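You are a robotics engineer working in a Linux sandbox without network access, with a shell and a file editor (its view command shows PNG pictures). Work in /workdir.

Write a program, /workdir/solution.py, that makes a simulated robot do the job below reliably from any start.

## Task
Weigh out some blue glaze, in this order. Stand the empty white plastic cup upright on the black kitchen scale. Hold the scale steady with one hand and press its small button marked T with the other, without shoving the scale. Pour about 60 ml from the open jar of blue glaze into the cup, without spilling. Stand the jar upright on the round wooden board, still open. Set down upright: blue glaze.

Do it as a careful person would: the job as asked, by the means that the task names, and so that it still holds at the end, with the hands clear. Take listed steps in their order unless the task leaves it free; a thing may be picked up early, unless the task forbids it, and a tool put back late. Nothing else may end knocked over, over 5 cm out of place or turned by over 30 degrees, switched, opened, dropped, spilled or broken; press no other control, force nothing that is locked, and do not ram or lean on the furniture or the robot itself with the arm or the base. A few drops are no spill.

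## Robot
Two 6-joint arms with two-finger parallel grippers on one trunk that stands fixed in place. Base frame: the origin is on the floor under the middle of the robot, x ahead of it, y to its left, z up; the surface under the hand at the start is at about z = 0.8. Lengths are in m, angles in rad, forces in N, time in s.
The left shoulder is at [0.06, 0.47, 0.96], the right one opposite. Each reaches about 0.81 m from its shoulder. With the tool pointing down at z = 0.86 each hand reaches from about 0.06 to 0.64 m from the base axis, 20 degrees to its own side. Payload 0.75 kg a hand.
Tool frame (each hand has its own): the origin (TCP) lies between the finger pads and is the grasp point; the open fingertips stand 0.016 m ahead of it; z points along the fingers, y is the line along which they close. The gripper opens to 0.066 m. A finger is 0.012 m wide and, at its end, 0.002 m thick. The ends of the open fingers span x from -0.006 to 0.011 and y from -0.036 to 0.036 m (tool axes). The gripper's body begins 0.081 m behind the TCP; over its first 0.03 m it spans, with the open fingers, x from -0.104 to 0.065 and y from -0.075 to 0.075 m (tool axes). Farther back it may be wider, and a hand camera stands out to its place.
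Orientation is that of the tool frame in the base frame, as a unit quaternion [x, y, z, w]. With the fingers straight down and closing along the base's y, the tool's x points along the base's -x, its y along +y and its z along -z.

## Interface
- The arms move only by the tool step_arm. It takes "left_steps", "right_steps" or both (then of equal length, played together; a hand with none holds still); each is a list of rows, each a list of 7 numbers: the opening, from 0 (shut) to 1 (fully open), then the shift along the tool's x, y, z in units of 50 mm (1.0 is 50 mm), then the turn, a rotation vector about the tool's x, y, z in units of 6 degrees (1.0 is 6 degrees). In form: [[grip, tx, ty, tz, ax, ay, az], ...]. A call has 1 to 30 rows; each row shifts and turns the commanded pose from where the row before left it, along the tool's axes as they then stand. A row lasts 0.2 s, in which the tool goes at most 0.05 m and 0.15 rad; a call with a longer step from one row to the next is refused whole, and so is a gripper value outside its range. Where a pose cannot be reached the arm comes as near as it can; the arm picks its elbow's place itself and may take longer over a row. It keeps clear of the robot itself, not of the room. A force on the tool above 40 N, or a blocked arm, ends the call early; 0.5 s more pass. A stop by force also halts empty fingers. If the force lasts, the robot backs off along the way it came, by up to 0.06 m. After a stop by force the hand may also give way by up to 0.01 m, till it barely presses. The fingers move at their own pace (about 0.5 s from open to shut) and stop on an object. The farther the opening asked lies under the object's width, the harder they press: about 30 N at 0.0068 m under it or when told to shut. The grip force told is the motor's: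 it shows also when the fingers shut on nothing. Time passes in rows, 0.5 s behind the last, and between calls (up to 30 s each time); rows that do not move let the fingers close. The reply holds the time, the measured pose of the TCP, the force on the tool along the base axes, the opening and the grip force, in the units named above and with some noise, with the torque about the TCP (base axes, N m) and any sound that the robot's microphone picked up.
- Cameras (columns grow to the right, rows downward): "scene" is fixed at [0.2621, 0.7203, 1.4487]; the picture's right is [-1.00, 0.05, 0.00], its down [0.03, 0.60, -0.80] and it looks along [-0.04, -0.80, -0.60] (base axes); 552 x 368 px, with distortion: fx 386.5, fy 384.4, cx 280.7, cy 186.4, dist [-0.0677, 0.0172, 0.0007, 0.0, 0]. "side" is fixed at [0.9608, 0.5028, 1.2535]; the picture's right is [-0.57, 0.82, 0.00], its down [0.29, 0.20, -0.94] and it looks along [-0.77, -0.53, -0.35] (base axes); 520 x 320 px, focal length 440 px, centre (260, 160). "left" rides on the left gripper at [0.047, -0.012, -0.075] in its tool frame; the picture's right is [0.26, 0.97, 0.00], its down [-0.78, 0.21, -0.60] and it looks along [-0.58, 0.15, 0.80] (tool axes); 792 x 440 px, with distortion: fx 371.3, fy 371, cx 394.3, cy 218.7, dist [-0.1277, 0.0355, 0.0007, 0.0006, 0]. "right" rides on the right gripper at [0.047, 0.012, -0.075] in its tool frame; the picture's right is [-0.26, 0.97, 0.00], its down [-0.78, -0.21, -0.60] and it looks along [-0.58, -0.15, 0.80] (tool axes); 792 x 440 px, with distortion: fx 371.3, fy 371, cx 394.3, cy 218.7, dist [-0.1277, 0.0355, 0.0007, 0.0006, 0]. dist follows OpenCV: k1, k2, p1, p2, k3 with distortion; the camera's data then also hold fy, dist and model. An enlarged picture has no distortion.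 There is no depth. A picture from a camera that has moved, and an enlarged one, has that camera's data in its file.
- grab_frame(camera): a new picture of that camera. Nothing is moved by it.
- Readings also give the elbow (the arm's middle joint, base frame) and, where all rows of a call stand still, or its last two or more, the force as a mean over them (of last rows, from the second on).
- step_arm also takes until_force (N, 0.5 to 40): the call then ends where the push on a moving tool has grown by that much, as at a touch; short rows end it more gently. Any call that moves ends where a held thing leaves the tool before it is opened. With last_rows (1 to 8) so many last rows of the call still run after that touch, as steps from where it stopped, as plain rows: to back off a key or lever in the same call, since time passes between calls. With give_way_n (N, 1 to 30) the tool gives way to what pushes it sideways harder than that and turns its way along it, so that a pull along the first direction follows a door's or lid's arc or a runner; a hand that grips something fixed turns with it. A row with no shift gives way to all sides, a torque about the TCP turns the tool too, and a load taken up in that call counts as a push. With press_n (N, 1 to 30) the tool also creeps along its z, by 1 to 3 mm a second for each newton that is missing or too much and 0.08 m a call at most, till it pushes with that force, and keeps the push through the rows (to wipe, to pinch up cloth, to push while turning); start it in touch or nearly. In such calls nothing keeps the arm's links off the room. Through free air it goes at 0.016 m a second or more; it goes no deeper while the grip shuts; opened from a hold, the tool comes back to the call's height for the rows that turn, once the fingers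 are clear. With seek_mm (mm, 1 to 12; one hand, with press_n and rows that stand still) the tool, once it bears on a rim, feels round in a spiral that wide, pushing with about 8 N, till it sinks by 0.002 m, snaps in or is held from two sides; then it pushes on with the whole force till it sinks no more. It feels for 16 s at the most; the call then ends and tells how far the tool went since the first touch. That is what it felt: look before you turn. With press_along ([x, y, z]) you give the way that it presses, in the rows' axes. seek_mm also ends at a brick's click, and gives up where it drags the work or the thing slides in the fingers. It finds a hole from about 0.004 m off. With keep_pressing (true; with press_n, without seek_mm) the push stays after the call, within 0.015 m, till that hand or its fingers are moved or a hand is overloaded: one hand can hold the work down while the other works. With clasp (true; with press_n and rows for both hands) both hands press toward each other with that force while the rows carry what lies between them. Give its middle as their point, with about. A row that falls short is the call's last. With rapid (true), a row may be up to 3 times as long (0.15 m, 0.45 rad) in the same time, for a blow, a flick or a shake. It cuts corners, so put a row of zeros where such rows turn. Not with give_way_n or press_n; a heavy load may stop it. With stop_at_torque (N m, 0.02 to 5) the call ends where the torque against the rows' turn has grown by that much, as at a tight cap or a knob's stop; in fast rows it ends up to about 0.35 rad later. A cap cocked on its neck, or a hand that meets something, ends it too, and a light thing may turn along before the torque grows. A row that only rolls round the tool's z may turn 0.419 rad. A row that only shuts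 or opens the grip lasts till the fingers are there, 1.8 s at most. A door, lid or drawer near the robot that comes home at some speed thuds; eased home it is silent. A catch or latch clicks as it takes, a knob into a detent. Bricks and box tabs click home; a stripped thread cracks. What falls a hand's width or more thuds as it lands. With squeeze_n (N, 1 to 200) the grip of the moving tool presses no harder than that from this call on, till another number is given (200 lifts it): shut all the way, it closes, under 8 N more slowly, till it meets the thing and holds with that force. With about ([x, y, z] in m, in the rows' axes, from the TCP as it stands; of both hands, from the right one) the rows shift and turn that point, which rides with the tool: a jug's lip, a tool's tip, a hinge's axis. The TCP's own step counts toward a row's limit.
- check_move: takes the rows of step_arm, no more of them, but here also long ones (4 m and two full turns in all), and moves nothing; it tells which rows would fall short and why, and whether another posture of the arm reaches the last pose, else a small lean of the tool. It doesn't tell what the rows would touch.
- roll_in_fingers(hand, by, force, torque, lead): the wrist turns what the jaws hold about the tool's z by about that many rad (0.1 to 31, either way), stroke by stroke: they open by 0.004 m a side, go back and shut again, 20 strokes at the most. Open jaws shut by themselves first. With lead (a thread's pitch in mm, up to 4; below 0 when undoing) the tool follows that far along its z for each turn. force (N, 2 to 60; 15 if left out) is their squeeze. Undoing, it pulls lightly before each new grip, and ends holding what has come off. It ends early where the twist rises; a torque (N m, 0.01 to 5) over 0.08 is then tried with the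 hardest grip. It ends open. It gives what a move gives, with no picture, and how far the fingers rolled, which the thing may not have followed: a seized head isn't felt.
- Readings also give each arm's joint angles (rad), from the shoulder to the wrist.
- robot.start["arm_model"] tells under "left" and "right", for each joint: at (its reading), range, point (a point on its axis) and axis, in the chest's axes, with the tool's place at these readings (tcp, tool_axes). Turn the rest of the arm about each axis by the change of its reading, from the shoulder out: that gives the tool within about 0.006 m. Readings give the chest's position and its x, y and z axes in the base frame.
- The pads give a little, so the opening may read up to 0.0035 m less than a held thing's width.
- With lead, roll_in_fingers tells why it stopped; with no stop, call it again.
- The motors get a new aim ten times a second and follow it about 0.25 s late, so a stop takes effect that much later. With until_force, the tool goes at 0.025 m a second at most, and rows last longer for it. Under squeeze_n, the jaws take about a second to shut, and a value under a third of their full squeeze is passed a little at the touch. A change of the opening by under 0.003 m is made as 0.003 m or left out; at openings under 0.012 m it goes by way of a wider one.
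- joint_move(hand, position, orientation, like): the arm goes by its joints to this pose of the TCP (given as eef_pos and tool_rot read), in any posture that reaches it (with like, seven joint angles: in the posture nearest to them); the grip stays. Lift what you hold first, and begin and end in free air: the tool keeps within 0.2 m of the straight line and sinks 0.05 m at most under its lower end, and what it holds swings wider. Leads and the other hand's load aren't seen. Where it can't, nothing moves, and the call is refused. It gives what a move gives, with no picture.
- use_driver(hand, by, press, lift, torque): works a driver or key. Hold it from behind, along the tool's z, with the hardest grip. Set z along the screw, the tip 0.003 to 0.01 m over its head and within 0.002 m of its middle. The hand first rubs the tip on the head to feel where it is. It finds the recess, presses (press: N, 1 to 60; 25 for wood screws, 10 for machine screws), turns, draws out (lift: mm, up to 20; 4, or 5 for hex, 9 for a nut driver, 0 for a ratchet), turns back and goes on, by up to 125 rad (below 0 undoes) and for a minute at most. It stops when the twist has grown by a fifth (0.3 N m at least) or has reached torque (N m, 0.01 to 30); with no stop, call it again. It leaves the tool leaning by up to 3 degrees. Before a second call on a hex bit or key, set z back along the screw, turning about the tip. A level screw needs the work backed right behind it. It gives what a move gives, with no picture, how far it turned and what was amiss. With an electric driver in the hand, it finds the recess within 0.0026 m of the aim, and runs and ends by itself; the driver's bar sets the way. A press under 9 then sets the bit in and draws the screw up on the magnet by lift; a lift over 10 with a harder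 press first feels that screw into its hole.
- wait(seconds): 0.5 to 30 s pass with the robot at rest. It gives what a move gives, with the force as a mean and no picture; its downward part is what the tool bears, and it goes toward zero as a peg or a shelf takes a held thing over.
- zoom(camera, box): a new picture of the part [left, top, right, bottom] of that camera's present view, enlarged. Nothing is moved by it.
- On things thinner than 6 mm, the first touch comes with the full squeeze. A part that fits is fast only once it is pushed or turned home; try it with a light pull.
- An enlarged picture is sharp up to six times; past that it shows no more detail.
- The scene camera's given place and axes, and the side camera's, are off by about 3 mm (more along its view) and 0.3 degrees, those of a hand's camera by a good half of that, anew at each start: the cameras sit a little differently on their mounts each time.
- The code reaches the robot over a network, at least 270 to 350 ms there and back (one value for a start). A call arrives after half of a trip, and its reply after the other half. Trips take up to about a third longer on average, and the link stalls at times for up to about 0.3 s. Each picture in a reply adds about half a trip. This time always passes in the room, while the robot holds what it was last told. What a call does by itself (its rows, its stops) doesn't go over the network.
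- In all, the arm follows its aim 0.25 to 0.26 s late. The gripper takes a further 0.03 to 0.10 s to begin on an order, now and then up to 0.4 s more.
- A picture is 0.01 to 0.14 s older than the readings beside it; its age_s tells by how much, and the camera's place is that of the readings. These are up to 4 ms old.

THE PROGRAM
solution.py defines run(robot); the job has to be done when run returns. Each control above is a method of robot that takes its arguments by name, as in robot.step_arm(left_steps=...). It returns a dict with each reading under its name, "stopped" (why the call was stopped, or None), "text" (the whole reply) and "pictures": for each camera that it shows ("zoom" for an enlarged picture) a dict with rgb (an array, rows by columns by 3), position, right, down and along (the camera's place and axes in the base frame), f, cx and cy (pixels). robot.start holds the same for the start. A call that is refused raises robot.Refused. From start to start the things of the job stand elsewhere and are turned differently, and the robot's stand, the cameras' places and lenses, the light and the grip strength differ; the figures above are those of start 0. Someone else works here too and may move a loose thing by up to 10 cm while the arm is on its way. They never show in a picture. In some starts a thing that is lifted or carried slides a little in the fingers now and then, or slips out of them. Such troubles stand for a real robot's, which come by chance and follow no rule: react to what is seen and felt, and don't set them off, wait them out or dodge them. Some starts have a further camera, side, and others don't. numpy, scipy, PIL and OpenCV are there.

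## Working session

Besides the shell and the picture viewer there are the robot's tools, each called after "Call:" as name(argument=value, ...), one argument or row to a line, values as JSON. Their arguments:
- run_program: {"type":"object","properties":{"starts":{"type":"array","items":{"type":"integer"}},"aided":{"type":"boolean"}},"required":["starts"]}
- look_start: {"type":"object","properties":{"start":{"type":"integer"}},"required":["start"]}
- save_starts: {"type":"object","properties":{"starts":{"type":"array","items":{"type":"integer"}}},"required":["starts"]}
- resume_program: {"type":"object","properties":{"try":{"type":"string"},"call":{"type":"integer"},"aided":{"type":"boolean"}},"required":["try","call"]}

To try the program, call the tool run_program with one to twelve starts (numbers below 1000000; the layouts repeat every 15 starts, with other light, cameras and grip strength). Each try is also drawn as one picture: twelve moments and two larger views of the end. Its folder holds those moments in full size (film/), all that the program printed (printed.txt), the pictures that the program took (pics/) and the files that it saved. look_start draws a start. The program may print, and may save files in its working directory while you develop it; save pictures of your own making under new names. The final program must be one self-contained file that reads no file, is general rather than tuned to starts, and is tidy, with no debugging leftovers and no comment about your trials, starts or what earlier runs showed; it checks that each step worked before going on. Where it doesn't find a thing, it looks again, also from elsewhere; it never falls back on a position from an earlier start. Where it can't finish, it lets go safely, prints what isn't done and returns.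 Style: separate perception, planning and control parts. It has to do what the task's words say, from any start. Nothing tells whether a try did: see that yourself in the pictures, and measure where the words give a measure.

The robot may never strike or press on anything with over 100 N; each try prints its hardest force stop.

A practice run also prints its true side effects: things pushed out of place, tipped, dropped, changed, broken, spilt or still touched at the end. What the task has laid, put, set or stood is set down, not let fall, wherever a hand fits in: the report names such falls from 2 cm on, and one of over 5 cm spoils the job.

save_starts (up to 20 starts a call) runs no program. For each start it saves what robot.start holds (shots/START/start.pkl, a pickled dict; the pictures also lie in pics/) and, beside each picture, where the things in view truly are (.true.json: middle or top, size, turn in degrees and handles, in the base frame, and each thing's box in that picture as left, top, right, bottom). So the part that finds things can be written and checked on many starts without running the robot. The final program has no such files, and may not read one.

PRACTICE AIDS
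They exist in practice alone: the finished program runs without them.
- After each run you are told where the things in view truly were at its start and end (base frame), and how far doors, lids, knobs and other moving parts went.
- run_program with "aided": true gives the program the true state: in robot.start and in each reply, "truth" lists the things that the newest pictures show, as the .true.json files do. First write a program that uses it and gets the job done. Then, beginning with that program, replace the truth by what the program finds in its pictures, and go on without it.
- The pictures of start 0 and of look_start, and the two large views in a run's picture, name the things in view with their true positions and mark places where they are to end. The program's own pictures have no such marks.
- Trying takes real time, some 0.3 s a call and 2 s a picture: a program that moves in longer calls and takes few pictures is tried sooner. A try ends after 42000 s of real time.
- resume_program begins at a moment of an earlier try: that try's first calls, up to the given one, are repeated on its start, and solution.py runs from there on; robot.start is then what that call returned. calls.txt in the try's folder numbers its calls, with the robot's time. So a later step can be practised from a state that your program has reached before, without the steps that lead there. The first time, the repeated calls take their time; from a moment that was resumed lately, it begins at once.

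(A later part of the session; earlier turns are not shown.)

```bash
cd /workdir && wc -l src/*.py && cat src/a_geometry.py src/b_perception.py
```

```text
  303 src/a_geometry.py
  578 src/b_perception.py
  253 src/c_planning.py
  126 src/d_control.py
  321 src/e_job.py
   76 src/z_dev.py
 1657 total
"""Weigh out glaze with a two-armed robot.

The cup goes on the scale, the scale is steadied and tared, 60 ml are poured while the
display is read, and the jar is stood on the round board.

Parts: geometry, known shapes, kinematics, perception, planning, control, the job.
Poses are 4 x 4 matrices in the base frame; most functions take stacks of them.
"""
import itertools
from collections import namedtuple

import cv2
import numpy as np
from scipy.ndimage import map_coordinates
from scipy.spatial.transform import Rotation


class Trouble(Exception):
    """A step of the job did not work; it may be tried again."""


# ======================================================================================
# Geometry
# ======================================================================================

UP = np.array([0.0, 0.0, 1.0])
DEG = np.pi / 180


def unit(vectors):
    return vectors / (np.linalg.norm(vectors, axis=-1, keepdims=True) + 1e-12)


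def heading(angle):
    """Level unit vector at this azimuth."""
    return np.stack([np.cos(angle), np.sin(angle), np.zeros_like(angle)], axis=-1)


def frame(shift=(0, 0, 0), turn=(0, 0, 0)):
    """Pose from a position and a rotation vector."""
    shift, turn = np.broadcast_arrays(np.asarray(shift, float), np.asarray(turn, float))
    pose = np.zeros(shift.shape[:-1] + (4, 4))
    matrices = Rotation.from_rotvec(turn.reshape(-1, 3).copy()).as_matrix()
    pose[..., :3, :3] = matrices.reshape(turn.shape + (3,))
    pose[..., :3, 3] = shift
    pose[..., 3, 3] = 1
    return pose


def frame_of(origin, axes):
    """Pose from a position and its three axes."""
    pose = frame(origin)
    pose[:3, :3] = Rotation.from_matrix(np.transpose(axes)).as_matrix()
    return pose


def spin(axis, angle):
    """Turn about the x (0), y (1) or z (2) axis."""
    return frame(turn=np.multiply.outer(angle, np.eye(3)[axis]))


def place(pose):
    return pose[..., :3, 3]


def turn_of(pose):
    return Rotation.from_matrix(pose[..., :3, :3]).as_rotvec()


def tilt_of(pose):
    return np.arccos(np.clip(pose[..., 2, 2], -1, 1))


def raised(pose, height):
    return frame(np.multiply.outer(height, UP)) @ pose


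def carry(pose, points):
    """Points (n x 3) of a frame, in the frame's parent."""
    return points @ np.swapaxes(pose[..., :3, :3], -1, -2) + place(pose)[..., None, :]


def blend(first, last, shares):
    """Poses on the straight way from one pose to another."""
    turns = np.outer(shares, turn_of(np.linalg.inv(first) @ last))
    poses = first @ frame(turn=turns)
    poses[:, :3, 3] = place(first) + np.outer(shares, place(last) - place(first))
    return poses


def grid(*ranges):
    """All combinations of the values, one flat array for each range."""
    return [values.ravel() for values in np.meshgrid(*ranges, indexing="ij")]


def all_round(count):
    return np.arange(count) * 2 * np.pi / count


def ring(radius, height, count=60):
    return radius * heading(all_round(count)) + height * UP


def rounded_rectangle(width, length, corner, height):
    arcs = []
    for quarter, (x, y) in enumerate([(1, 1), (-1, 1), (-1, -1), (1, -1)]):
        middle = [x * (width / 2 - corner), y * (length / 2 - corner), height]
        arcs.append(middle + corner * heading((quarter + np.linspace(0, 1, 6)) * np.pi / 2))
    return np.vstack(arcs)


def with_radius(centres, radius):
    radii = np.broadcast_to(radius, centres.shape[:-1])
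    return np.concatenate([centres, radii[..., None]], axis=-1)


def apart(spheres, others):
    """Least distance between two sets of spheres (x, y, z, radius)."""
    ours, theirs = spheres[..., :, None, :], others[..., None, :, :]
    distances = np.linalg.norm(ours[..., :3] - theirs[..., :3], axis=-1)
    return (distances - ours[..., 3] - theirs[..., 3]).min((-2, -1))


def hidden(eye, targets, spheres):
    """Which of the targets lie behind one of the spheres."""
    rays = targets - eye[..., None, :]
    ranges = np.linalg.norm(rays, axis=-1, keepdims=True)
    centres = spheres[..., :3] - eye[..., None, :]
    along = unit(rays) @ np.swapaxes(centres, -1, -2)
    spare = (centres ** 2).sum(-1) - spheres[..., 3] ** 2
    return ((along > 0) & (along < ranges) & (along ** 2 > spare[..., None, :])).any(-1)


# ======================================================================================
# Known shapes. A thing's frame lies in the middle of its top, z up.
# ======================================================================================

TABLE = 0.8
WORK_AREA = np.array([[0.17, -0.58], [0.58, 0.50]])
TARGET_ML = 60
GRAMS_PER_ML = 1.0

# hull: points round the outside; colour: powers of red, green and blue that bring it out;
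# faintest: least relative contrast of its edges; rim: mean radius of a vessel's rim.
Shape = namedtuple("Shape", "height radius hull colour faintest rim", defaults=[None])
SHAPES = {
    "scale": Shape(0.018, 0.139, np.vstack([rounded_rectangle(0.17, 0.22, 0.018, -0.0005),
                                            rounded_rectangle(0.17, 0.22, 0.018, -0.004),
                                            rounded_rectangle(0.156, 0.206, 0.016, -0.018)]),
                   (0.3, 0.5, 0.2), 0.15),
    "board": Shape(0.008, 0.115, np.vstack([ring(0.1145, -0.001), ring(0.1145, -0.007)]),
                   (-0.7, 0.0, 1.0), 0.08),
    "cup": Shape(0.075, 0.040, np.vstack([ring(0.0395, 0), ring(0.031, -0.074)]),
                 (0.3, 0.5, 0.2), 0.03, 0.0385),
    "jar": Shape(0.083, 0.038, np.vstack([ring(0.032, 0), ring(0.038, -0.025),
                                          ring(0.038, -0.079)]),
                 (0.7, 0.3, 0.0), 0.08, 0.0305),
}
VESSELS = ("cup", "jar")

# What a vessel is stood on, and the middle of the room that there is for it.
SUPPORTS = {"scale": np.array([0.0, 0.018, 0.0]), "board": np.zeros(3)}

# Places on the scale. Only the strip beside the display can be pressed without being weighed.
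DISPLAY = np.array([0.0, -0.087, 0.0])
DISPLAY_SIZE = np.array([0.0607, 0.025])
BUTTON = np.array([0.055, -0.087, 0.003])
STEADY_SPOT = np.array([-0.062, -0.090, 0.0])
DISPLAY_OUTLINE = rounded_rectangle(*DISPLAY_SIZE, 0.0002, 0.0) + DISPLAY

# The display's digits, in cells of 1.5 mm.
DIGITS = """
........ ....-... ...--... ...-.... ........ ........ ...--... .------. ...--... ...--...
.-+##+-. ..+##-.. .-####-. .-###+-. ...-##-. .######. .-####-. +######- .+####-. .-###+-.
.+#++#+. .####-.. -##--##. -##-+##. ...+##+. -#+----. .+#--##. -----##- -#+--##. -##-+#+.
-#+..+#- -+.+#-.. -+-..+#- -+-..##. ..-#+#+. -#+..... -#+..-.. ....-#+. -#+..+#- +#+..+#-
-#+..+#- ...+#-.. .....##. ....-#+. ..#+-#-. -#+++-.. +#----.. ....+#.. -#+.-##. +#-..+#-
-#-..+#- ...+#-.. ....+#+. ..-##+-. .++.-#-. -#####+. +#+###+. ...-#-.. .-####-. -#+..##-
-#-..+#- ...+#-.. ..-+#+.. ..-+##-. -#-.-#-. -+-..+#- +#+.-##- ...##... -##-+#+. .+#####-
-#-..+#- ...+#-.. .-##-... .....+#- ##+-+#+- .....+#- +#-..+#- ..-#+... +#-..+#- ..-+-+#-
-#+..+#. ...+#-.. .##-.... ++-..+#- +######+ -+-..+#- -#+..+#- ..+#-... +#-..+#- .--..+#.
.+#--#+. .--##+-- +##++++- -#+-+##. ....-#-. -#+-+##. .##--##. ..##.... -#+--##- -##-+#+.
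.-+##+.. -######- +######- .+####-. ....-#-. .+###+-. .-+##+-. ..#+.... .+####-. .-###+..
...--... ........ ........ ...--... ........ ....-... ........ ........ ....-... ...-....
"""
DIGIT_CELL, DIGIT_PITCH, NUMBER_MIDDLE = 0.0015, 0.012, np.array([-0.0096, 0.0022, 0.0])

# The hand as spheres (x, y, z, radius) in the tool frame; a finger's y counts from its pad.
FULL_GAP = 0.066
FINGERTIP = np.array([0.0025, 0.0, 0.018])
FINGER = np.array([(7, 1, 13, 5), (-2, 4, 10, 6), (5, 5, 3, 9), (3, 9, -7, 12), (0, 15, -18, 17),
                   (1, 15, -26, 18), (-11, 10, -43, 15), (22, 13, -51, 10), (17, 22, -55, 14),
                   (11, 10, -70, 19)]) / 1000
PALM = np.array([(0, -58, -93, 26), (0, -20, -93, 26), (0, 20, -93, 26), (0, 58, -93, 26),
                 (-82, 0, -112, 32), (-45, 0, -120, 24), (0, 0, -130, 36), (0, 0, -165, 35),
                 (52, 0, -86, 24)]) / 1000
CAMERA_SPHERE = 2 * len(FINGER) + len(PALM) - 1


def standing(name, position, yaw=0.0, floor=TABLE):
    """Pose of a thing that stands upright on a surface."""
    top = [position[0], position[1], floor + SHAPES[name].height]
    return frame(top, np.multiply.outer(yaw, UP))


def lies_over(name, pose, point):
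    """Whether a point is over the top of the scale or the board."""
    x, y, _ = carry(np.linalg.inv(pose), point[None])[0]
    outline = cv2.convexHull(np.float32(SHAPES[name].hull[:, :2]))
    return cv2.pointPolygonTest(outline, (float(x), float(y)), False) > 0


def foot_of(name, pose):
    return carry(pose, -SHAPES[name].height * UP[None])[..., 0, :]


def vessel_spheres(name, pose):
    """Three rings of spheres that fill a vessel."""
    depths = np.linspace(0.014, SHAPES[name].height - 0.014, 3)
    centres = np.vstack([ring(SHAPES[name].radius - 0.018, -depth, 6) for depth in depths])
    return with_radius(carry(pose, centres), 0.021)


# ======================================================================================
# Kinematics
# ======================================================================================

SIDES = ("left", "right")
OTHER = {"left": "right", "right": "left"}
JOINTS = [0, 1, 3, 4, 5, 6]


class Kinematics:
    """A six-joint arm with a ball wrist, elbow up."""

    def __init__(self, start, side):
        model = start["arm_model"][side]
        chest = frame_of(start["chest position"], start["chest axes"])
        points = carry(chest, np.array(model["point"])[JOINTS])
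        mirrored = np.sign(model["axis"][0][2])
        self.signs = np.array([mirrored, 1, 1, mirrored, 1, mirrored])
        angles = self.from_readings(model["at"])
        self.limits = np.sort(self.signs[:, None] * np.array(model["range"])[JOINTS])
        self.shoulder = points[1]
        upper, fore = points[2] - points[1], points[4] - points[2]
        self.upper, self.fore = np.linalg.norm(upper), np.linalg.norm(fore)
        azimuth = np.arctan2(*(upper + fore)[1::-1])
        upper_lean, fore_lean = (np.arctan2(v @ heading(azimuth), v[2]) for v in (upper, fore))
        self.zero = np.zeros(6)
        self.zero[:3] = angles[:3] - [azimuth, upper_lean, fore_lean - upper_lean]
        self.flange = np.eye(4)
        tool = chest @ frame_of(model["tcp"], model["tool_axes"])
        self.flange = np.linalg.inv(self.pose(angles)) @ tool

    def from_readings(self, readings):
        """The six joint angles, counted the same way round for both arms."""
        return self.signs * np.array(readings)[JOINTS]

    def bend(self, angles):
        """How far the elbow is from being stretched."""
        return angles[..., 2] - self.zero[2]

    def _forearm(self, angles):
        """The elbow's place, and the frame at the wrist whose x runs along the forearm."""
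        base, lean, bend = np.moveaxis(angles - self.zero, -1, 0)[:3]
        upper = spin(2, base) @ spin(1, lean - np.pi / 2)
        elbow = self.shoulder + self.upper * upper[..., :3, 0]
        wrist = upper @ spin(1, bend)
        wrist[..., :3, 3] = elbow + self.fore * wrist[..., :3, 0]
        return elbow, wrist

    def pose(self, angles):
        roll, pitch, twist = np.moveaxis(angles, -1, 0)[3:]
        wrist = self._forearm(angles)[1]
        return wrist @ spin(0, roll) @ spin(1, pitch) @ spin(0, twist) @ self.flange

    def solve(self, poses):
        """Joint angles for tool poses; the arm is stretched toward what is out of reach."""
        wrist = poses @ np.linalg.inv(self.flange)
        reach = place(wrist) - self.shoulder
        length = np.minimum(np.linalg.norm(reach, axis=-1), self.upper + self.fore)
        cosine = (length ** 2 - self.upper ** 2 - self.fore ** 2) / (2 * self.upper * self.fore)
        bend = np.arccos(np.clip(cosine, -1, 1))
        angles = np.zeros(bend.shape + (6,)) + self.zero
        angles[..., 0] += np.arctan2(reach[..., 1], reach[..., 0])
        angles[..., 1] += (np.arctan2(np.hypot(reach[..., 0], reach[..., 1]), reach[..., 2])
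                           - np.arctan2(self.fore * np.sin(bend), self.upper + self.fore * np.cos(bend)))
        angles[..., 2] += bend
        hand = np.swapaxes(self._forearm(angles)[1], -1, -2)[..., :3, :3] @ wrist[..., :3, :3]
        angles[..., 3] = np.arctan2(hand[..., 1, 0], -hand[..., 2, 0])
        angles[..., 4] = np.arccos(np.clip(hand[..., 0, 0], -1, 1))
        angles[..., 5] = np.arctan2(hand[..., 0, 1], hand[..., 0, 2])
        return angles

    def spheres(self, angles, gap):
        """Fingers, palm, forearm and upper arm as spheres."""
        finger = FINGER + [0, gap / 2, 0, 0]
        hand = np.vstack([finger, finger * [1, -1, 1, 1], PALM])
        elbow, wrist = self._forearm(angles)
        links = [place(wrist) + share * (elbow - place(wrist)) for share in np.linspace(0, 1, 8)]
        links += [elbow + share * (self.shoulder - elbow) for share in np.linspace(0.2, 1, 5)]
        centres = np.concatenate([carry(self.pose(angles), hand[:, :3]), np.stack(links, -2)], -2)
        return with_radius(centres, np.r_[hand[:, 3], np.full(len(links), 0.038)])


# ======================================================================================
# Perception
# ======================================================================================

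# Short pieces of a thing's edges in its own frame, running anticlockwise in the picture.
# polarity: 1 where it is brighter outside, -1 where darker, 0 where either may be;
# blur: how far off the seen edge may lie, in metres.
Edges = namedtuple("Edges", "points tangents polarity blur")


def pick(edges, which):
    return Edges(*(field[which] for field in edges))


def join(parts):
    return Edges(*map(np.concatenate, zip(*parts)))


def trace(loop, spacing, polarity, blur=0.0004):
    """Evenly spaced edge pieces along a closed polygon."""
    sides = np.roll(loop, -1, axis=0) - loop
    lengths = np.linalg.norm(sides, axis=1)
    starts = np.cumsum(lengths) - lengths
    ways = np.arange(spacing / 2, lengths.sum(), spacing)
    index = np.searchsorted(starts, ways, side="right") - 1
    tangents = unit(sides[index])
    points = loop[index] + tangents * (ways - starts[index])[:, None]
    return Edges(points, tangents, np.full(len(ways), polarity), np.full(len(ways), blur))


def silhouette(hull, eye):
    """The points of a convex body that form its outline when seen from the eye."""
    along = unit(hull.mean(0) - eye)
    right = unit(np.cross(along, UP + 1e-3))
    local = (hull - eye) @ np.array([right, np.cross(right, along), along]).T
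    flat = (1000 * local[:, :2] / np.maximum(local[:, 2:], 1e-3)).astype(np.float32)
    return hull[cv2.convexHull(flat, clockwise=False, returnPoints=False)[:, 0]]


def seen_through_mouth(edges, eye, radius):
< truncated lines 354-616 >
    def held_by(self, side):
        return next((name for name, holder in self.holder.items() if holder == side), None)

    def _let_time_pass(self, names):
        """Forget an arm's play as far as it has moved, and let the things have shifted."""
        for side in SIDES:
            angles, part = self.arms[side].angles, self.part[side + " play"]
            kept = np.exp(-0.1 - np.linalg.norm(angles - self.last_looked[side]) / 0.6)
            self.last_looked[side] = angles
            self.state[part] *= kept
            self.covariance[part, :] *= kept
            self.covariance[:, part] *= kept
            self._loosen(side + " play", self.JOINT_PLAY * np.sqrt(1 - kept ** 2))
        for name in names:
            self.doubt(name)

    # ---- fitting edges to a picture

    def _in_camera(self, view, name, state):
        return np.linalg.inv(self.camera(view.camera, view.pose, state)) @ self.thing(name, state)

    def _showing(self, view, name, state):
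        """The edges that the thing should show in the view, their share of all, pixels a metre."""
        in_camera = self._in_camera(view, name, state)
        edges = edges_of(name, place(np.linalg.inv(in_camera)))
        eye = place(self.camera(view.camera, view.pose, state))
        shown = (view.visible(view.pixels(carry(in_camera, edges.points)))
                 & self.unhidden(name, eye, carry(self.thing(name, state), edges.points)))
        return pick(edges, shown), shown.mean(), view.focal[0] / max(in_camera[2, 3], 0.05)

    def score(self, view, name, state):
        """How well the picture bears out the thing's pose; None if too little of it shows."""
        edges, share, scale = self._showing(view, name, state)
        if share < 0.2 and len(edges.points) < 30:
            return None
        pixels, normals = view.project(edges, self._in_camera(view, name, state))
        agreement = view.agreement(name, edges, pixels, normals, 0.0008 * scale)
        weights = (normals @ heading(np.arange(6) * np.pi / 6)[:, :2].T) ** 4
        by_direction = agreement @ weights / (weights.sum(0) + 1)
        return (by_direction.mean() + by_direction.min()) / 2

    def _align_roughly(self, view, names, state):
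        """Sample the plausible states, ever more narrowly, for the one that fits best."""
        values, vectors = np.linalg.eigh(self.covariance)
        root = vectors * np.sqrt(values.clip(0))
        shown = {name: self._showing(view, name, state)[0] for name in names}
        shown = {name: pick(edges, slice(None, None, 2)) for name, edges in shown.items()}
        centres, width = np.zeros((1, len(state))), 1.2
        for count in (5000, 1500, 1000, 600, 600, 600, 600):
            draws = centres[np.arange(count) % len(centres)]
            draws[len(centres):] += width * self.random.normal(size=draws.shape)[len(centres):]
            states = state + draws @ root.T
            spread, total = [], 0
            projected = {name: view.project(edges, self._in_camera(view, name, states))
                         for name, edges in shown.items() if len(edges.points)}
            if not projected:
                return state
            for pixels, _ in projected.values():
                spread.append(np.median(np.abs(pixels[::len(centres)] - pixels[0]).max(-1)))
            if max(spread) < 2:
                break
            for name, (pixels, normals) in projected.items():
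                blur = np.clip(max(spread) / 5, 1.5, 7)
                total = total + view.agreement(name, shown[name], pixels, normals, blur).sum(-1)
            centres, width = draws[np.argsort(-total)[:12]], width * 0.45
        return state + centres[0] @ root.T

    def _fit(self, view, names):
        """State and covariance after the picture, by an iterated robust Kalman update."""
        state, covariance = self._align_roughly(view, names, self.state), self.covariance
        step, identity = 1e-5, np.eye(len(state))
        for window in (6, 4, 3, 2, 2):
            information, pull = np.zeros_like(identity), np.zeros(len(state))
            for name in names:
                edges, _, scale = self._showing(view, name, state)
                if len(edges.points) < 10:
                    continue
                in_camera = self._in_camera(view, name, np.vstack([state, state + step * identity]))
                pixels, normals = view.project(edges, in_camera[0])
                moved = view.pixels(carry(in_camera[1:], edges.points))
                jacobian = ((moved - pixels) * normals).sum(-1).T / step
                distance, clear = view.nearest_edges(name, edges.polarity, pixels, normals,
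                                                     round(window * max(1, scale / 1500)))
                noise = np.hypot(0.4, edges.blur * scale)
                weight = clear / (noise ** 2 + (2 * distance / window) ** 2 * 2) / 6
                information += jacobian.T @ (weight[:, None] * jacobian)
                pull += jacobian.T @ (weight * (distance + jacobian @ (state - self.state)))
            covariance = np.linalg.solve(identity + self.covariance @ information, self.covariance)
            state = self.state + covariance @ pull
        return state, (covariance + covariance.T) / 2

    def observe(self, view, names, needed=CONVINCING):
        """Refine the estimates by a picture. Returns the things that it shows where expected."""
        self._let_time_pass(names)
        view.mask_out(self.camera(view.camera, view.pose), self.blockers(view.camera))
        names = [name for name in names if self.score(view, name, self.state) is not None]
        while names:
            state, covariance = self._fit(view, names)
            merit = {name: max(self.score(view, name, each) or 0 for each in (state, self.state))
                     - needed[name] for name in names}
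            worst = min(names, key=merit.get)
            if merit[worst] > 0:
                self.state, self.covariance = state, covariance
                break
            names.remove(worst)
        return names

    # ---- searching

    def _candidates(self, view, name, area, floor):
        """Poses in an area at which the picture looks most like the thing, best first."""
        camera = self.camera(view.camera, view.pose)
        step = 0.005 if name in VESSELS else 0.008
        tile = np.array([[x, y, 0] for x in range(-6, 6) for y in range(-6, 6)]) * step
        middles = itertools.product(*(np.arange(low + 6 * step, high + 6 * step, 12 * step)
                                      for low, high in area.T))
        yaws = np.arange(0, np.pi, 6 * DEG) if name == "scale" else [0.0]
        found = []
        for middle, yaw in itertools.product(middles, yaws):
            in_camera = np.linalg.inv(camera) @ standing(name, middle, yaw, floor)
            scale = view.focal[0] / max(in_camera[2, 3], 0.05)
            if not view.inside(view.pixels(place(in_camera)), -0.1 * scale):
                continue
            edges = edges_of(name, place(np.linalg.inv(in_camera)))
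            if name == "scale":
                edges = pick(edges, np.flatnonzero(edges.polarity > 0)[::2])
            points = carry(in_camera, edges.points) + (tile @ camera[:3, :3])[:, None]
            pixels, normals = view.pixels(points), view.project(edges, in_camera)[1]
            total = view.agreement(name, edges, pixels, normals, 0.45 * step * scale).sum(-1)
            merit = total / (0.75 * view.visible(pixels).sum(-1) + 0.25 * len(edges.points))
            found.append((merit.max(), middle + tile[merit.argmax(), :2], yaw))
        best = []
        for _, position, yaw in sorted(found, key=lambda entry: -entry[0]):
            if all(np.linalg.norm(position - other) > 0.015 for other, _ in best):
                best.append((position, yaw))
        ends = (0, np.pi) if name == "scale" else (0,)
        return [standing(name, position, yaw + end, floor)
                for position, yaw in best[:4] for end in ends]

    def _floors(self, name, area):
        """The heights at which a thing may stand in an area, each with its part of the area."""
        floors = [(TABLE, area)]
        for support in SUPPORTS if name in VESSELS else ():
            if support in self.anchor:
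                top = place(self.thing(support))
                low, high = np.maximum(area[0], top[:2] - 0.11), np.minimum(area[1], top[:2] + 0.11)
                floors.append((TABLE + SHAPES[support].height, np.array([low, high])))
        return floors

    def floor_at(self, point):
        """The height of the scale, the board or the table under a point."""
        return TABLE + sum(SHAPES[name].height for name in SUPPORTS
                           if name in self.anchor and lies_over(name, self.thing(name), point))

    def is_over(self, name, support):
        """Whether a vessel is well within the room on the scale or the board."""
        local = place(np.linalg.inv(self.thing(support)) @ self.thing(name)) - SUPPORTS[support]
        return np.linalg.norm(local[:2]) < 0.045

    def _is_possible(self, view, name):
        """A vessel stands on what is under it, is not the other vessel, and only the jar is blue."""
        if name not in VESSELS:
            return True
        foot = foot_of(name, self.thing(name))
        others = [foot_of(other, self.thing(other))
                  for other in VESSELS if other != name and other in self.anchor]
        outline = view.pixels(carry(self._in_camera(view, name, None), SHAPES[name].hull))
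        return (abs(foot[2] - self.floor_at(foot)) < 0.004
                and all(np.linalg.norm(foot - other) > 0.06 for other in others)
                and (view.blue_share(outline) > 0.012) == (name == "jar"))

    def memory(self):
        return self.state.copy(), self.covariance.copy(), dict(self.anchor)

    def recall(self, memory):
        self.state, self.covariance, self.anchor = (item.copy() for item in memory)

    def guesses(self, view, name, area):
        """Where in an area a picture seems to show a standing thing, as memories, best first."""
        view.mask_out(self.camera(view.camera, view.pose), self.blockers(view.camera))
        before, found = self.memory(), []
        for floor, part in self._floors(name, area):
            for pose in self._candidates(view, name, part, floor):
                self.stands_at(name, pose)
                self.state, self.covariance = self._fit(view, [name])
                score = self.score(view, name, self.state) or 0
                if score > 0.5 * self.CONVINCING[name] and self._is_possible(view, name):
                    found.append((score, self.memory()))
                self.recall(before)
        return [memory for _, memory in sorted(found, key=lambda entry: -entry[0])]


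class Eyes:
    """Takes the pictures and keeps the tracker up to date with them."""

    def __init__(self, robot, arms):
        self.robot, self.arms = robot, arms
        self.lenses = {camera: View(camera, picture)
                       for camera, picture in robot.start["pictures"].items()}
        self.fixed = [camera for camera in self.lenses if camera not in SIDES]
        self.mounts = {side: np.linalg.inv(arms[side].pose) @ self.lenses[side].pose
                       for side in SIDES}
        self.tracker = Tracker(arms, self.fixed)

    def _pose(self, camera):
        if camera in SIDES:
            return self.tracker.camera(camera, self.arms[camera].pose @ self.mounts[camera])
        return self.tracker.camera(camera, self.lenses[camera].pose)

    def share_in_view(self, camera, pose, points, blockers):
        """How many of the points a camera at this pose would see."""
        lens = self.lenses[camera]
        inside = lens.inside(lens.pixels(carry(np.linalg.inv(pose), points)), border=12)
        return (inside & ~hidden(place(pose), points, blockers)).mean(-1)

    def _in_view(self, camera, name, points):
        """The share of these points of a thing that a camera sees as it stands."""
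        pose, points = self._pose(camera), carry(self.tracker.thing(name), points)
        unhidden = self.tracker.unhidden(name, place(pose), points)
        if not unhidden.any():
            return 0
        blockers = self.tracker.blockers(camera)
        return unhidden.mean() * self.share_in_view(camera, pose, points[unhidden], blockers)

    def _whole(self, camera):
        return View(camera, self.robot.grab_frame(camera=camera)["pictures"][camera])

    def _enlarged(self, camera, name, points):
        """A picture of the part of a camera's view that holds these points of a thing."""
        lens = self.lenses[camera]
        in_camera = np.linalg.inv(self._pose(camera)) @ self.tracker.thing(name)
        pixels = lens.pixels(carry(in_camera, points)).clip(0, lens.size)
        half = lens.size * np.clip(((np.ptp(pixels, axis=0) * 0.6 + 8) / lens.size).max(), 0.085, 0.5)
        middle = np.clip((pixels.min(0) + pixels.max(0)) / 2, half, lens.size - half)
        box = [int(round(edge)) for edge in (*(middle - half), *(middle + half))]
        return View(camera, self.robot.zoom(camera=camera, box=box)["pictures"]["zoom"])

    def look(self, camera):
        """Refine all that a camera has in view. Returns the things that are where expected."""
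        names = [name for name in self.tracker.anchor if name != self.tracker.held_by(camera)]
        return self.tracker.observe(self._whole(camera), names)

    def confirms(self, camera, name):
        """Whether a camera shows a thing where it is expected."""
        eye = place(np.linalg.inv(self.tracker.thing(name)) @ self._pose(camera))
        seen = self._in_view(camera, name, edges_of(name, eye).points)
        if seen < 0.15 or name == self.tracker.held_by(camera):
            return False
        if camera in SIDES:
            return name in self.look(camera)
        return name in self.tracker.observe(self._enlarged(camera, name, SHAPES[name].hull), [name])

    def search(self, camera, name, area):
        """Look for a thing all over an area, and check a find in an enlarged picture."""
        before = self.tracker.memory()
        for guess in self.tracker.guesses(self._whole(camera), name, area)[:3]:
            self.tracker.recall(guess)
            view = self._enlarged(camera, name, SHAPES[name].hull)
            if self.tracker.observe(view, [name], self.tracker.SURE):
                return True
        self.tracker.recall(before)
        return False

    def grams(self, camera):
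        """What the scale shows, or None if this camera cannot read it."""
        if self._in_view(camera, "scale", DISPLAY_OUTLINE) < 0.9:
            return None
        view = self._enlarged(camera, "scale", DISPLAY + ring(0.04, 0))
        if not self.tracker.observe(view, ["scale"]):
            return None
        in_camera = np.linalg.inv(self.tracker.camera(camera, view.pose)) @ self.tracker.thing("scale")
        return read_display(view, in_camera)
```

```bash
cd /workdir && cat src/c_planning.py src/d_control.py
```

```text
# ======================================================================================
# Planning
# ======================================================================================

UPSIDE_DOWN = spin(0, np.pi)
HOVER = 0.07
PINCH_GAP = 0.03


def pinch(name, flipped, lean):
    """The tool's pose in a vessel's frame when it pinches the wall at -x, across from the lip."""
    inward = {"cup": -6 * DEG, "jar": 12 * DEG}[name]
    return (frame([-SHAPES[name].rim, 0, -0.002]) @ spin(1, inward) @ spin(0, lean)
            @ spin(2, np.pi / 2 + np.pi * flipped) @ UPSIDE_DOWN @ frame([-0.004, 0, 0]))


def pouring(cup, azimuth, tilt):
    """The jar's pose when it leans this way with its lip as low over the cup as is safe.

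    The lip is held past the cup's middle, as a thin stream clings to the jar's neck.
    """
    jar, spare, ahead = SHAPES["jar"], 0.009, 0.006
    bulge, to_rim = jar.radius - jar.rim, SHAPES["cup"].radius + ahead
    wall_clear = (bulge + spare + to_rim * np.cos(tilt)) / np.maximum(np.sin(tilt), 0.1)
    foot_clear = jar.height * np.cos(tilt) + bulge * np.sin(tilt) + 0.015
    height = np.maximum(np.minimum(wall_clear, foot_clear), 0.032)
    lip = place(cup) + np.multiply.outer(height, UP) + ahead * heading(azimuth)
    return frame(lip) @ spin(2, azimuth) @ spin(1, tilt) @ frame([-jar.rim, 0, 0])


def barrier(distance, tight):
    """A cost that is 1 where a distance is tight, and grows steeply below that."""
    return (tight / np.maximum(distance, tight / 30)) ** 2


def cheapest(costs, what, limit=6):
    if not costs.min() < limit:
        raise Trouble(f"found no safe way to {what}")
    return np.unravel_index(costs.argmin(), costs.shape)


class Planner:
    """Chooses poses and ways that keep within the joints' range and clear of everything."""

    POUR_TILTS = np.array([0, 20, 30, 45, 60, 78]) * DEG
    AZIMUTHS = all_round(24)

    def __init__(self, arms, eyes):
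        self.arms, self.eyes, self.tracker = arms, eyes, eyes.tracker

    # ---- costs

    def _vessels(self, ignore=()):
        """The spheres of the known vessels."""
        return np.vstack([np.zeros((1, 4))] + [
            vessel_spheres(name, self.tracker.thing(name))
            for name in VESSELS if name in self.tracker.anchor and name not in ignore])

    def _obstacles(self, side, ignore=()):
        trunk = with_radius(np.outer(np.linspace(TABLE, 1.4, 9), UP), 0.06)
        others = self.tracker.spheres(OTHER[side]) + [0, 0, 0, 0.012]
        return np.vstack([trunk, others, self._vessels([*ignore, self.tracker.held_by(side)])])

    def _strain(self, side, angles, gap, obstacles, load=None):
        """How awkward postures are; a load is given as spheres in the tool frame."""
        kinematics = self.arms[side].kinematics
        low, high = kinematics.limits.T
        bends = np.minimum(kinematics.bend(angles) - 0.4, angles[..., 4] - 0.05)
        room = np.minimum(np.minimum(angles - low, high - angles).min(-1), bends)
        spheres = kinematics.spheres(angles, gap)
        body = spheres[..., 2 * len(FINGER):, :]
        if load is not None:
            carried = with_radius(carry(kinematics.pose(angles), load[:, :3]), load[:, 3])
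            spheres = np.concatenate([spheres, carried], axis=-2)
        skyline = TABLE + np.interp(body[..., 0] + body[..., 3], [0.44, 0.54, 0.6], [0.04, 0.1, 0.2])
        intrusion = (skyline - body[..., 2] + body[..., 3]).max(-1).clip(0)
        return (barrier(room, 0.1) + barrier(apart(spheres, obstacles), 0.007)
                + barrier((body[..., 2] - body[..., 3]).min(-1) - TABLE - 0.02, 0.01) + 12 * intrusion)

    def _rate(self, side, poses, gap, obstacles):
        """Joint angles and cost of each row of poses that a hand is to go through."""
        angles = self.arms[side].kinematics.solve(poses)
        jumps = np.abs(np.diff(angles, axis=-2)).max((-2, -1), initial=0)
        costs = self._strain(side, angles, gap, obstacles).max(-1) + barrier(2 - jumps, 0.4)
        return angles[..., 0, :], costs

    @staticmethod
    def _travel(angles, others):
        return 0.08 * np.abs(angles - others).max(-1)

    # ---- ways

    def _empty_ways(self, side, stops):
        kinematics = self.arms[side].kinematics
        start, lifted, over, goal = stops
        rise, sink = (kinematics.solve(blend(a, b, np.linspace(0, 1, 8)))
                      for a, b in ((start, lifted), (over, goal)))
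        rest = kinematics.solve(self.resting(side))
        for middle in ((rise[-1] + sink[0]) / 2, rest, np.r_[rest[:3], sink[0, 3:]]):
            yield np.vstack([rise, np.linspace(rise[-1], middle, 14), np.linspace(middle, sink[0], 14), sink])

    def _loaded_ways(self, side, name, stops):
        """Ways on which a held vessel stays upright, turning either way round."""
        in_hand = self.tracker.in_hand(name)
        start, lifted, over, goal = (stop @ in_hand for stop in stops)
        shares = np.linspace(0, 1, 28)
        for extra in (0, 2 * np.pi, -2 * np.pi):
            poses = np.vstack([blend(start, lifted, np.linspace(0, 1, 8)),
                               blend(lifted, over, shares) @ spin(2, extra * shares),
                               blend(over, goal, np.linspace(0, 1, 8))])
            yield self.arms[side].kinematics.solve(poses @ np.linalg.inv(in_hand))

    def route(self, side, goal):
        """Joint angles along a free way to a pose, no higher than need be."""
        start, name = self.tracker.tool(side), self.tracker.held_by(side)
        ways = []
        for level in TABLE + np.array([0.125, 0.16, 0.2, 0.25, 0.32]):
            lifted, over = (raised(pose, max(0, level - pose[2, 3])) for pose in (start, goal))
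            stops = start, lifted, over, goal
            ways += self._loaded_ways(side, name, stops) if name else self._empty_ways(side, stops)
        ways = np.array(ways)
        load = vessel_spheres(name, self.tracker.in_hand(name)) if name else None
        strain = self._strain(side, ways, self.arms[side].gap, self._obstacles(side), load)
        steps = np.abs(np.diff(ways, axis=1)).max(-1)
        heights = place(self.arms[side].kinematics.pose(ways))[..., 2]
        sag = (heights[:, [7, -8]].min(-1) - heights[:, 7:-7].min(-1) - 0.01).clip(0)
        costs = ((strain - strain[:, [0, -1]].max(-1, keepdims=True)).max(-1) + 0.1 * steps.sum(-1)
                 + 20 * sag + 20 * (steps.max(-1) > 0.5))
        return ways[cheapest(costs, f"move the {side} arm")]

    def resting(self, side):
        outward = 1 if side == "left" else -1
        return frame([0.24, 0.36 * outward, TABLE + 0.28]) @ spin(2, np.pi - 0.6 * outward) @ UPSIDE_DOWN

    # ---- looking

    def viewpoint(self, side, targets, seen_from=(), ignore=(), coming=np.zeros((0, 4))):
        """A pose from which a hand's camera sees the targets, unlike the postures given.

        It keeps clear of the spheres that are coming, and looks past them.
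        """
        azimuth, zenith, distance, roll, nod = grid(
            all_round(10), np.array([8, 25, 40, 52]) * DEG, [0.3, 0.38], all_round(8), [0, 14 * DEG])
        cameras = (frame(targets.mean(0)) @ spin(2, azimuth) @ spin(1, zenith) @ raised(UPSIDE_DOWN, distance)
                   @ spin(2, roll) @ spin(0, -nod))
        poses = cameras @ np.linalg.inv(self.eyes.mounts[side])
        kinematics = self.arms[side].kinematics
        angles = kinematics.solve(poses)
        keep = (poses[:, 2, 3] > TABLE + 0.16) & (self._strain(side, angles, FULL_GAP, np.zeros((1, 4))) < 2)
        if not keep.any():
            raise Trouble(f"the {side} arm has no place to look from")
        cameras, poses, angles = cameras[keep], poses[keep], angles[keep]
        own = np.delete(kinematics.spheres(angles, FULL_GAP), CAMERA_SPHERE, axis=1)
        others = np.vstack([self._obstacles(side, ignore), coming])
        blockers = np.concatenate([own, np.broadcast_to(others, (len(own),) + others.shape)], axis=1)
        seen = self.eyes.share_in_view(side, cameras, targets, blockers + [0, 0, 0, 0.004])
        costs = (self._strain(side, angles, FULL_GAP, others + [0, 0, 0, 0.015]) + 4 * (1 - seen)
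                 + 0.6 * zenith[keep] ** 2 + self._travel(angles, self.tracker.angles(side)))
        for posture in seen_from:
            costs += 1.5 * np.exp(-np.sum(((angles - posture) * [2, 2, 2, 2, 2, 0.7]) ** 2, axis=1) / 2)
        return poses[cheapest(costs, f"look with the {side} hand")]

    # ---- handling the vessels

    def _hovering(self, poses):
        return np.stack([raised(poses, HOVER), poses], axis=-3)

    def spots_on(self, name, support):
        """Poses of a vessel on the scale or the board, in that one's frame, and their costs."""
        shifts = np.vstack([np.zeros(3), ring(0.03, 0, 8)])
        shift, yaw = grid(np.arange(len(shifts)), self.AZIMUTHS)
        return raised(frame(SUPPORTS[support] + shifts[shift]) @ spin(2, yaw), SHAPES[name].height), 0.4 * (shift > 0)

    def _rate_spots(self, side, name, support, grip):
        spots, costs = self.spots_on(name, support)
        vessels = self.tracker.thing(support) @ spots
        angles, strain = self._rate(side, self._hovering(vessels @ grip), PINCH_GAP, self._obstacles(side, [name]))
        crowding = barrier(apart(vessel_spheres(name, vessels), self._vessels([name])), 0.007)
        return angles, costs + strain + crowding

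    def _rate_pours(self, side, grip):
        jars = pouring(self.tracker.thing("cup"), *np.meshgrid(self.AZIMUTHS, self.POUR_TILTS, indexing="ij"))
        return self._rate(side, jars @ grip, 0.003, self._obstacles(side, ["jar"]))

    def grasp(self, name, support, to_pour):
        """The hand, the turn of the vessel's frame, and the grip that suit all that is to follow."""
        sides = [side for side in SIDES if not self.tracker.held_by(side)]
        grips = list(itertools.product(sides, (0, 1), np.array([0, 18, -18, 34, -34]) * DEG))
        costs = []
        for side, flipped, lean in grips:
            grip = pinch(name, flipped, lean)
            poses = self.tracker.thing(name) @ spin(2, self.AZIMUTHS) @ grip
            angles, cost = self._rate(side, self._hovering(poses), PINCH_GAP, self._obstacles(side, [name]))
            cost += 3 * lean ** 2 + 0.5 * self._travel(angles, self.tracker.angles(side))
            if cost.min() < 6:
                stations = [self._rate_spots(side, name, support, grip)]
                stations += [self._rate_pours(side, grip)] if to_pour else []
                for later, later_cost in stations:
                    cost += (later_cost + self._travel(angles[:, None], later)).min(-1)
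            costs.append(cost)
        which, azimuth = cheapest(np.array(costs), f"take the {name}", limit=9)
        side, flipped, lean = grips[which]
        return side, spin(2, self.AZIMUTHS[azimuth]), pinch(name, flipped, lean)

    def spot(self, name, support):
        """Where in the support's frame the held vessel is best stood."""
        side = self.tracker.holder[name]
        angles, costs = self._rate_spots(side, name, support, np.linalg.inv(self.tracker.in_hand(name)))
        best = cheapest(costs + self._travel(angles, self.tracker.angles(side)), f"set down the {name}")
        return self.spots_on(name, support)[0][best]

    def pour(self):
        """The way in which the held jar is best tipped, and the spheres that it and the arm sweep."""
        side = self.tracker.holder["jar"]
        kinematics, grip = self.arms[side].kinematics, np.linalg.inv(self.tracker.in_hand("jar"))
        angles, costs = self._rate_pours(side, grip)
        azimuth = self.AZIMUTHS[cheapest(costs + self._travel(angles, self.tracker.angles(side)), "pour")]
        jars = pouring(self.tracker.thing("cup"), azimuth, self.POUR_TILTS)
        swept = [kinematics.spheres(kinematics.solve(jars @ grip), 0.003), vessel_spheres("jar", jars)]
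        return azimuth, np.concatenate(swept, axis=1).reshape(-1, 4)

    # ---- taring

    def _fingertip_options(self, side, spot, easy_lean):
        """The best poses, in the scale's frame, for shut fingers on a spot; costs; spheres."""
        leans = np.vstack([np.zeros(3)] + [ring(lean * DEG, 0, 10) for lean in (13, 26, 39)])
        lean, yaw = grid(np.arange(len(leans)), all_round(12))
        local = frame(spot, leans[lean]) @ spin(2, yaw) @ UPSIDE_DOWN @ frame(-FINGERTIP)
        poses = self._hovering(self.tracker.thing("scale") @ local)
        angles, costs = self._rate(side, poses, 0, self._vessels())
        kinematics, near = self.arms[side].kinematics, raised(poses[:, 1], 0.025)
        fingers = kinematics.spheres(kinematics.solve(near), 0)[:, :2 * len(FINGER)]
        display = carry(self.tracker.thing("scale"), DISPLAY + ring(0.015, 0, 12))
        seen = self.eyes.share_in_view(side, near @ self.eyes.mounts[side], display, fingers)
        costs += (0.4 * (leans[lean] ** 2).sum(-1) / easy_lean ** 2 + 0.5 * (1 - seen)
                  + 0.5 * self._travel(angles, self.tracker.angles(side)))
        best = np.argsort(costs)[:120]
        spheres = kinematics.spheres(kinematics.solve(poses[best]), 0)[..., 2 * len(FINGER) - 1:-5, :]
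        return local[best], costs[best], spheres.reshape(len(best), -1, 4)

    def tare(self):
        """The hand that steadies the scale, and in the scale's frame its pose and the other's."""
        options, costs = [], []
        for side in SIDES:
            holds, hold_costs, holders = self._fingertip_options(side, STEADY_SPOT, 35 * DEG)
            presses, press_costs, pressers = self._fingertip_options(OTHER[side], BUTTON, 22 * DEG)
            gaps = np.array([apart(holder, pressers) for holder in holders])
            options.append((holds, presses))
            costs.append(hold_costs[:, None] + press_costs + barrier(gaps, 0.018))
        which, hold, press = cheapest(np.array(costs), "reach the scale with both hands", limit=9)
        return SIDES[which], options[which][0][hold], options[which][1][press]


# ======================================================================================
# Control
# ======================================================================================


class Arm:
    """An arm's last readings, and what it was last told."""

    def __init__(self, start, side):
        self.side, self.kinematics = side, Kinematics(start, side)
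        self.read(start)
        self.command, self.opening = self.angles, min(self.gap / FULL_GAP, 1.0)
        self.droop = np.zeros(6)

    def read(self, reply):
        self.angles = self.kinematics.from_readings(reply[self.side + "_joint angles"])
        self.pose = self.kinematics.pose(self.angles)
        self.gap = reply[self.side + "_finger_gap"]
        self.lift = reply[self.side + "_wrist_force"][2]


class Controller:
    """Moves the arms along true joint angles, allowing for their errors and their friction."""

    LAG = np.array([0.12, 0.75, 0.4, 0.25, 0.2, 0.2]) * DEG
    ROW_SHIFT, ROW_TURN, MOST_ROWS = 0.028, 0.10, 30
    FEELING_STEP = 0.0025

    def __init__(self, robot, arms, tracker):
        self.robot, self.arms, self.tracker = robot, arms, tracker
        self.clicked = False

    def _take(self, reply):
        for arm in self.arms.values():
            arm.read(reply)
        self.clicked = "click" in reply["text"]

    def _send(self, side, rows, **options):
        reply = self.robot.step_arm(**{side + "_steps": np.round(rows, 5).tolist()}, **options)
        self._take(reply)
        if reply["stopped"] or "out of reach" in reply["text"]:
            self.arms[side].command = self.arms[side].angles
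            raise Trouble(f"the {side} arm fell short ({reply['stopped'] or 'out of reach'})")

    def _play(self, side, wanted):
        """One call through these joint readings.

        A joint's aim leads it by its droop, which is learnt, and by its lag in the way it turns.
        """
        arm = self.arms[side]
        before, lead = arm.angles, arm.command - arm.angles
        lag = self.LAG * (1.3 if self.tracker.held_by(side) == "jar" else 1)
        low, high = np.minimum(arm.droop - lag, lead), np.maximum(arm.droop + lag, lead)
        commands = [arm.command]
        for angles, change in zip(wanted, np.diff(wanted, axis=0, prepend=arm.angles[None])):
            lead = np.clip(lead + 6 * change, low, high)
            commands.append(angles + lead)
        poses = arm.kinematics.pose(np.array(commands))
        steps = np.linalg.inv(poses[:-1]) @ poses[1:]
        rows = np.c_[np.full(len(steps), arm.opening), place(steps) / 0.05, turn_of(steps) / (6 * DEG)]
        self._send(side, rows)
        arm.command = commands[-1]
        pulled = 1.0 * (lead == high) - (lead == low)
        turned = (pulled != 0) & (np.abs(arm.angles - before) > 0.2 * DEG)
        droop = np.clip(arm.command - arm.angles - pulled * lag, -2 * DEG, 2 * DEG)
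        arm.droop += 0.5 * turned * (droop - arm.droop)

    def follow(self, side, way, pace=1.0):
        """Go along a way of true joint angles, in legs that start and end gently."""
        kinematics, way = self.arms[side].kinematics, way - self.tracker.offsets(side)
        if kinematics.bend(way[-1]) < 0.25:
            raise Trouble(f"the {side} arm does not reach that far")
        poses = kinematics.pose(way)
        steps = np.linalg.inv(poses[:-1]) @ poses[1:]
        lengths = np.maximum(np.linalg.norm(place(steps), axis=1) / self.ROW_SHIFT,
                             np.linalg.norm(turn_of(steps), axis=1) / self.ROW_TURN)
        marks = np.r_[0, np.cumsum(lengths / pace + 1e-6)]
        legs = int(np.ceil(marks[-1] * 1.3 / self.MOST_ROWS))
        count = int(np.ceil(marks[-1] * 1.3 / legs))
        shares = np.arange(1, count + 1) / count
        shares += 0.6 * shares * (1 - shares) * (2 * shares - 1)
        for leg in range(legs):
            at = (leg + shares) * marks[-1] / legs
            self._play(side, np.transpose([np.interp(at, marks, joint) for joint in way.T]))

    def reach(self, side, goal, pace=0.4, tolerance=0.0015):
        """Go straight to a pose, and correct what is left over."""
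        kinematics = self.arms[side].kinematics
        for _ in range(3):
            way = kinematics.solve(blend(self.tracker.tool(side), goal, np.linspace(0, 1, 12)))
            if np.abs(np.diff(way, axis=0)).max() > 0.4:
                raise Trouble(f"the {side} arm cannot go straight on")
            self.follow(side, way, pace)
            if np.linalg.norm(place(self.tracker.tool(side) - goal)) < tolerance:
                break

    def rise(self, side, height, pace=0.4):
        self.reach(side, raised(self.tracker.tool(side), height), pace, np.inf)

    def touch(self, side, pose, force, beyond):
        """Lower the hand in small steps till it bears on what is expected at this pose.

        Returns False if it gets too far beyond that without the force growing or a click.
        """
        arm = self.arms[side]
        self.reach(side, raised(pose, 0.012), pace=0.25)
        self.rise(side, -0.005, pace=0.15)
        free = arm.lift
        for _ in range(24):
            self.rise(side, -self.FEELING_STEP)
            if arm.lift - free > force or self.clicked:
                return True
            if self.tracker.tool(side)[2, 3] < pose[2, 3] - beyond:
                break
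        return False

    def grip(self, side, gap, **options):
        arm = self.arms[side]
        if options or arm.opening != gap / FULL_GAP:
            arm.opening = gap / FULL_GAP
            self._send(side, [[arm.opening, 0, 0, 0, 0, 0, 0]], **options)

    def wait(self, seconds):
        self._take(self.robot.wait(seconds=seconds))
```

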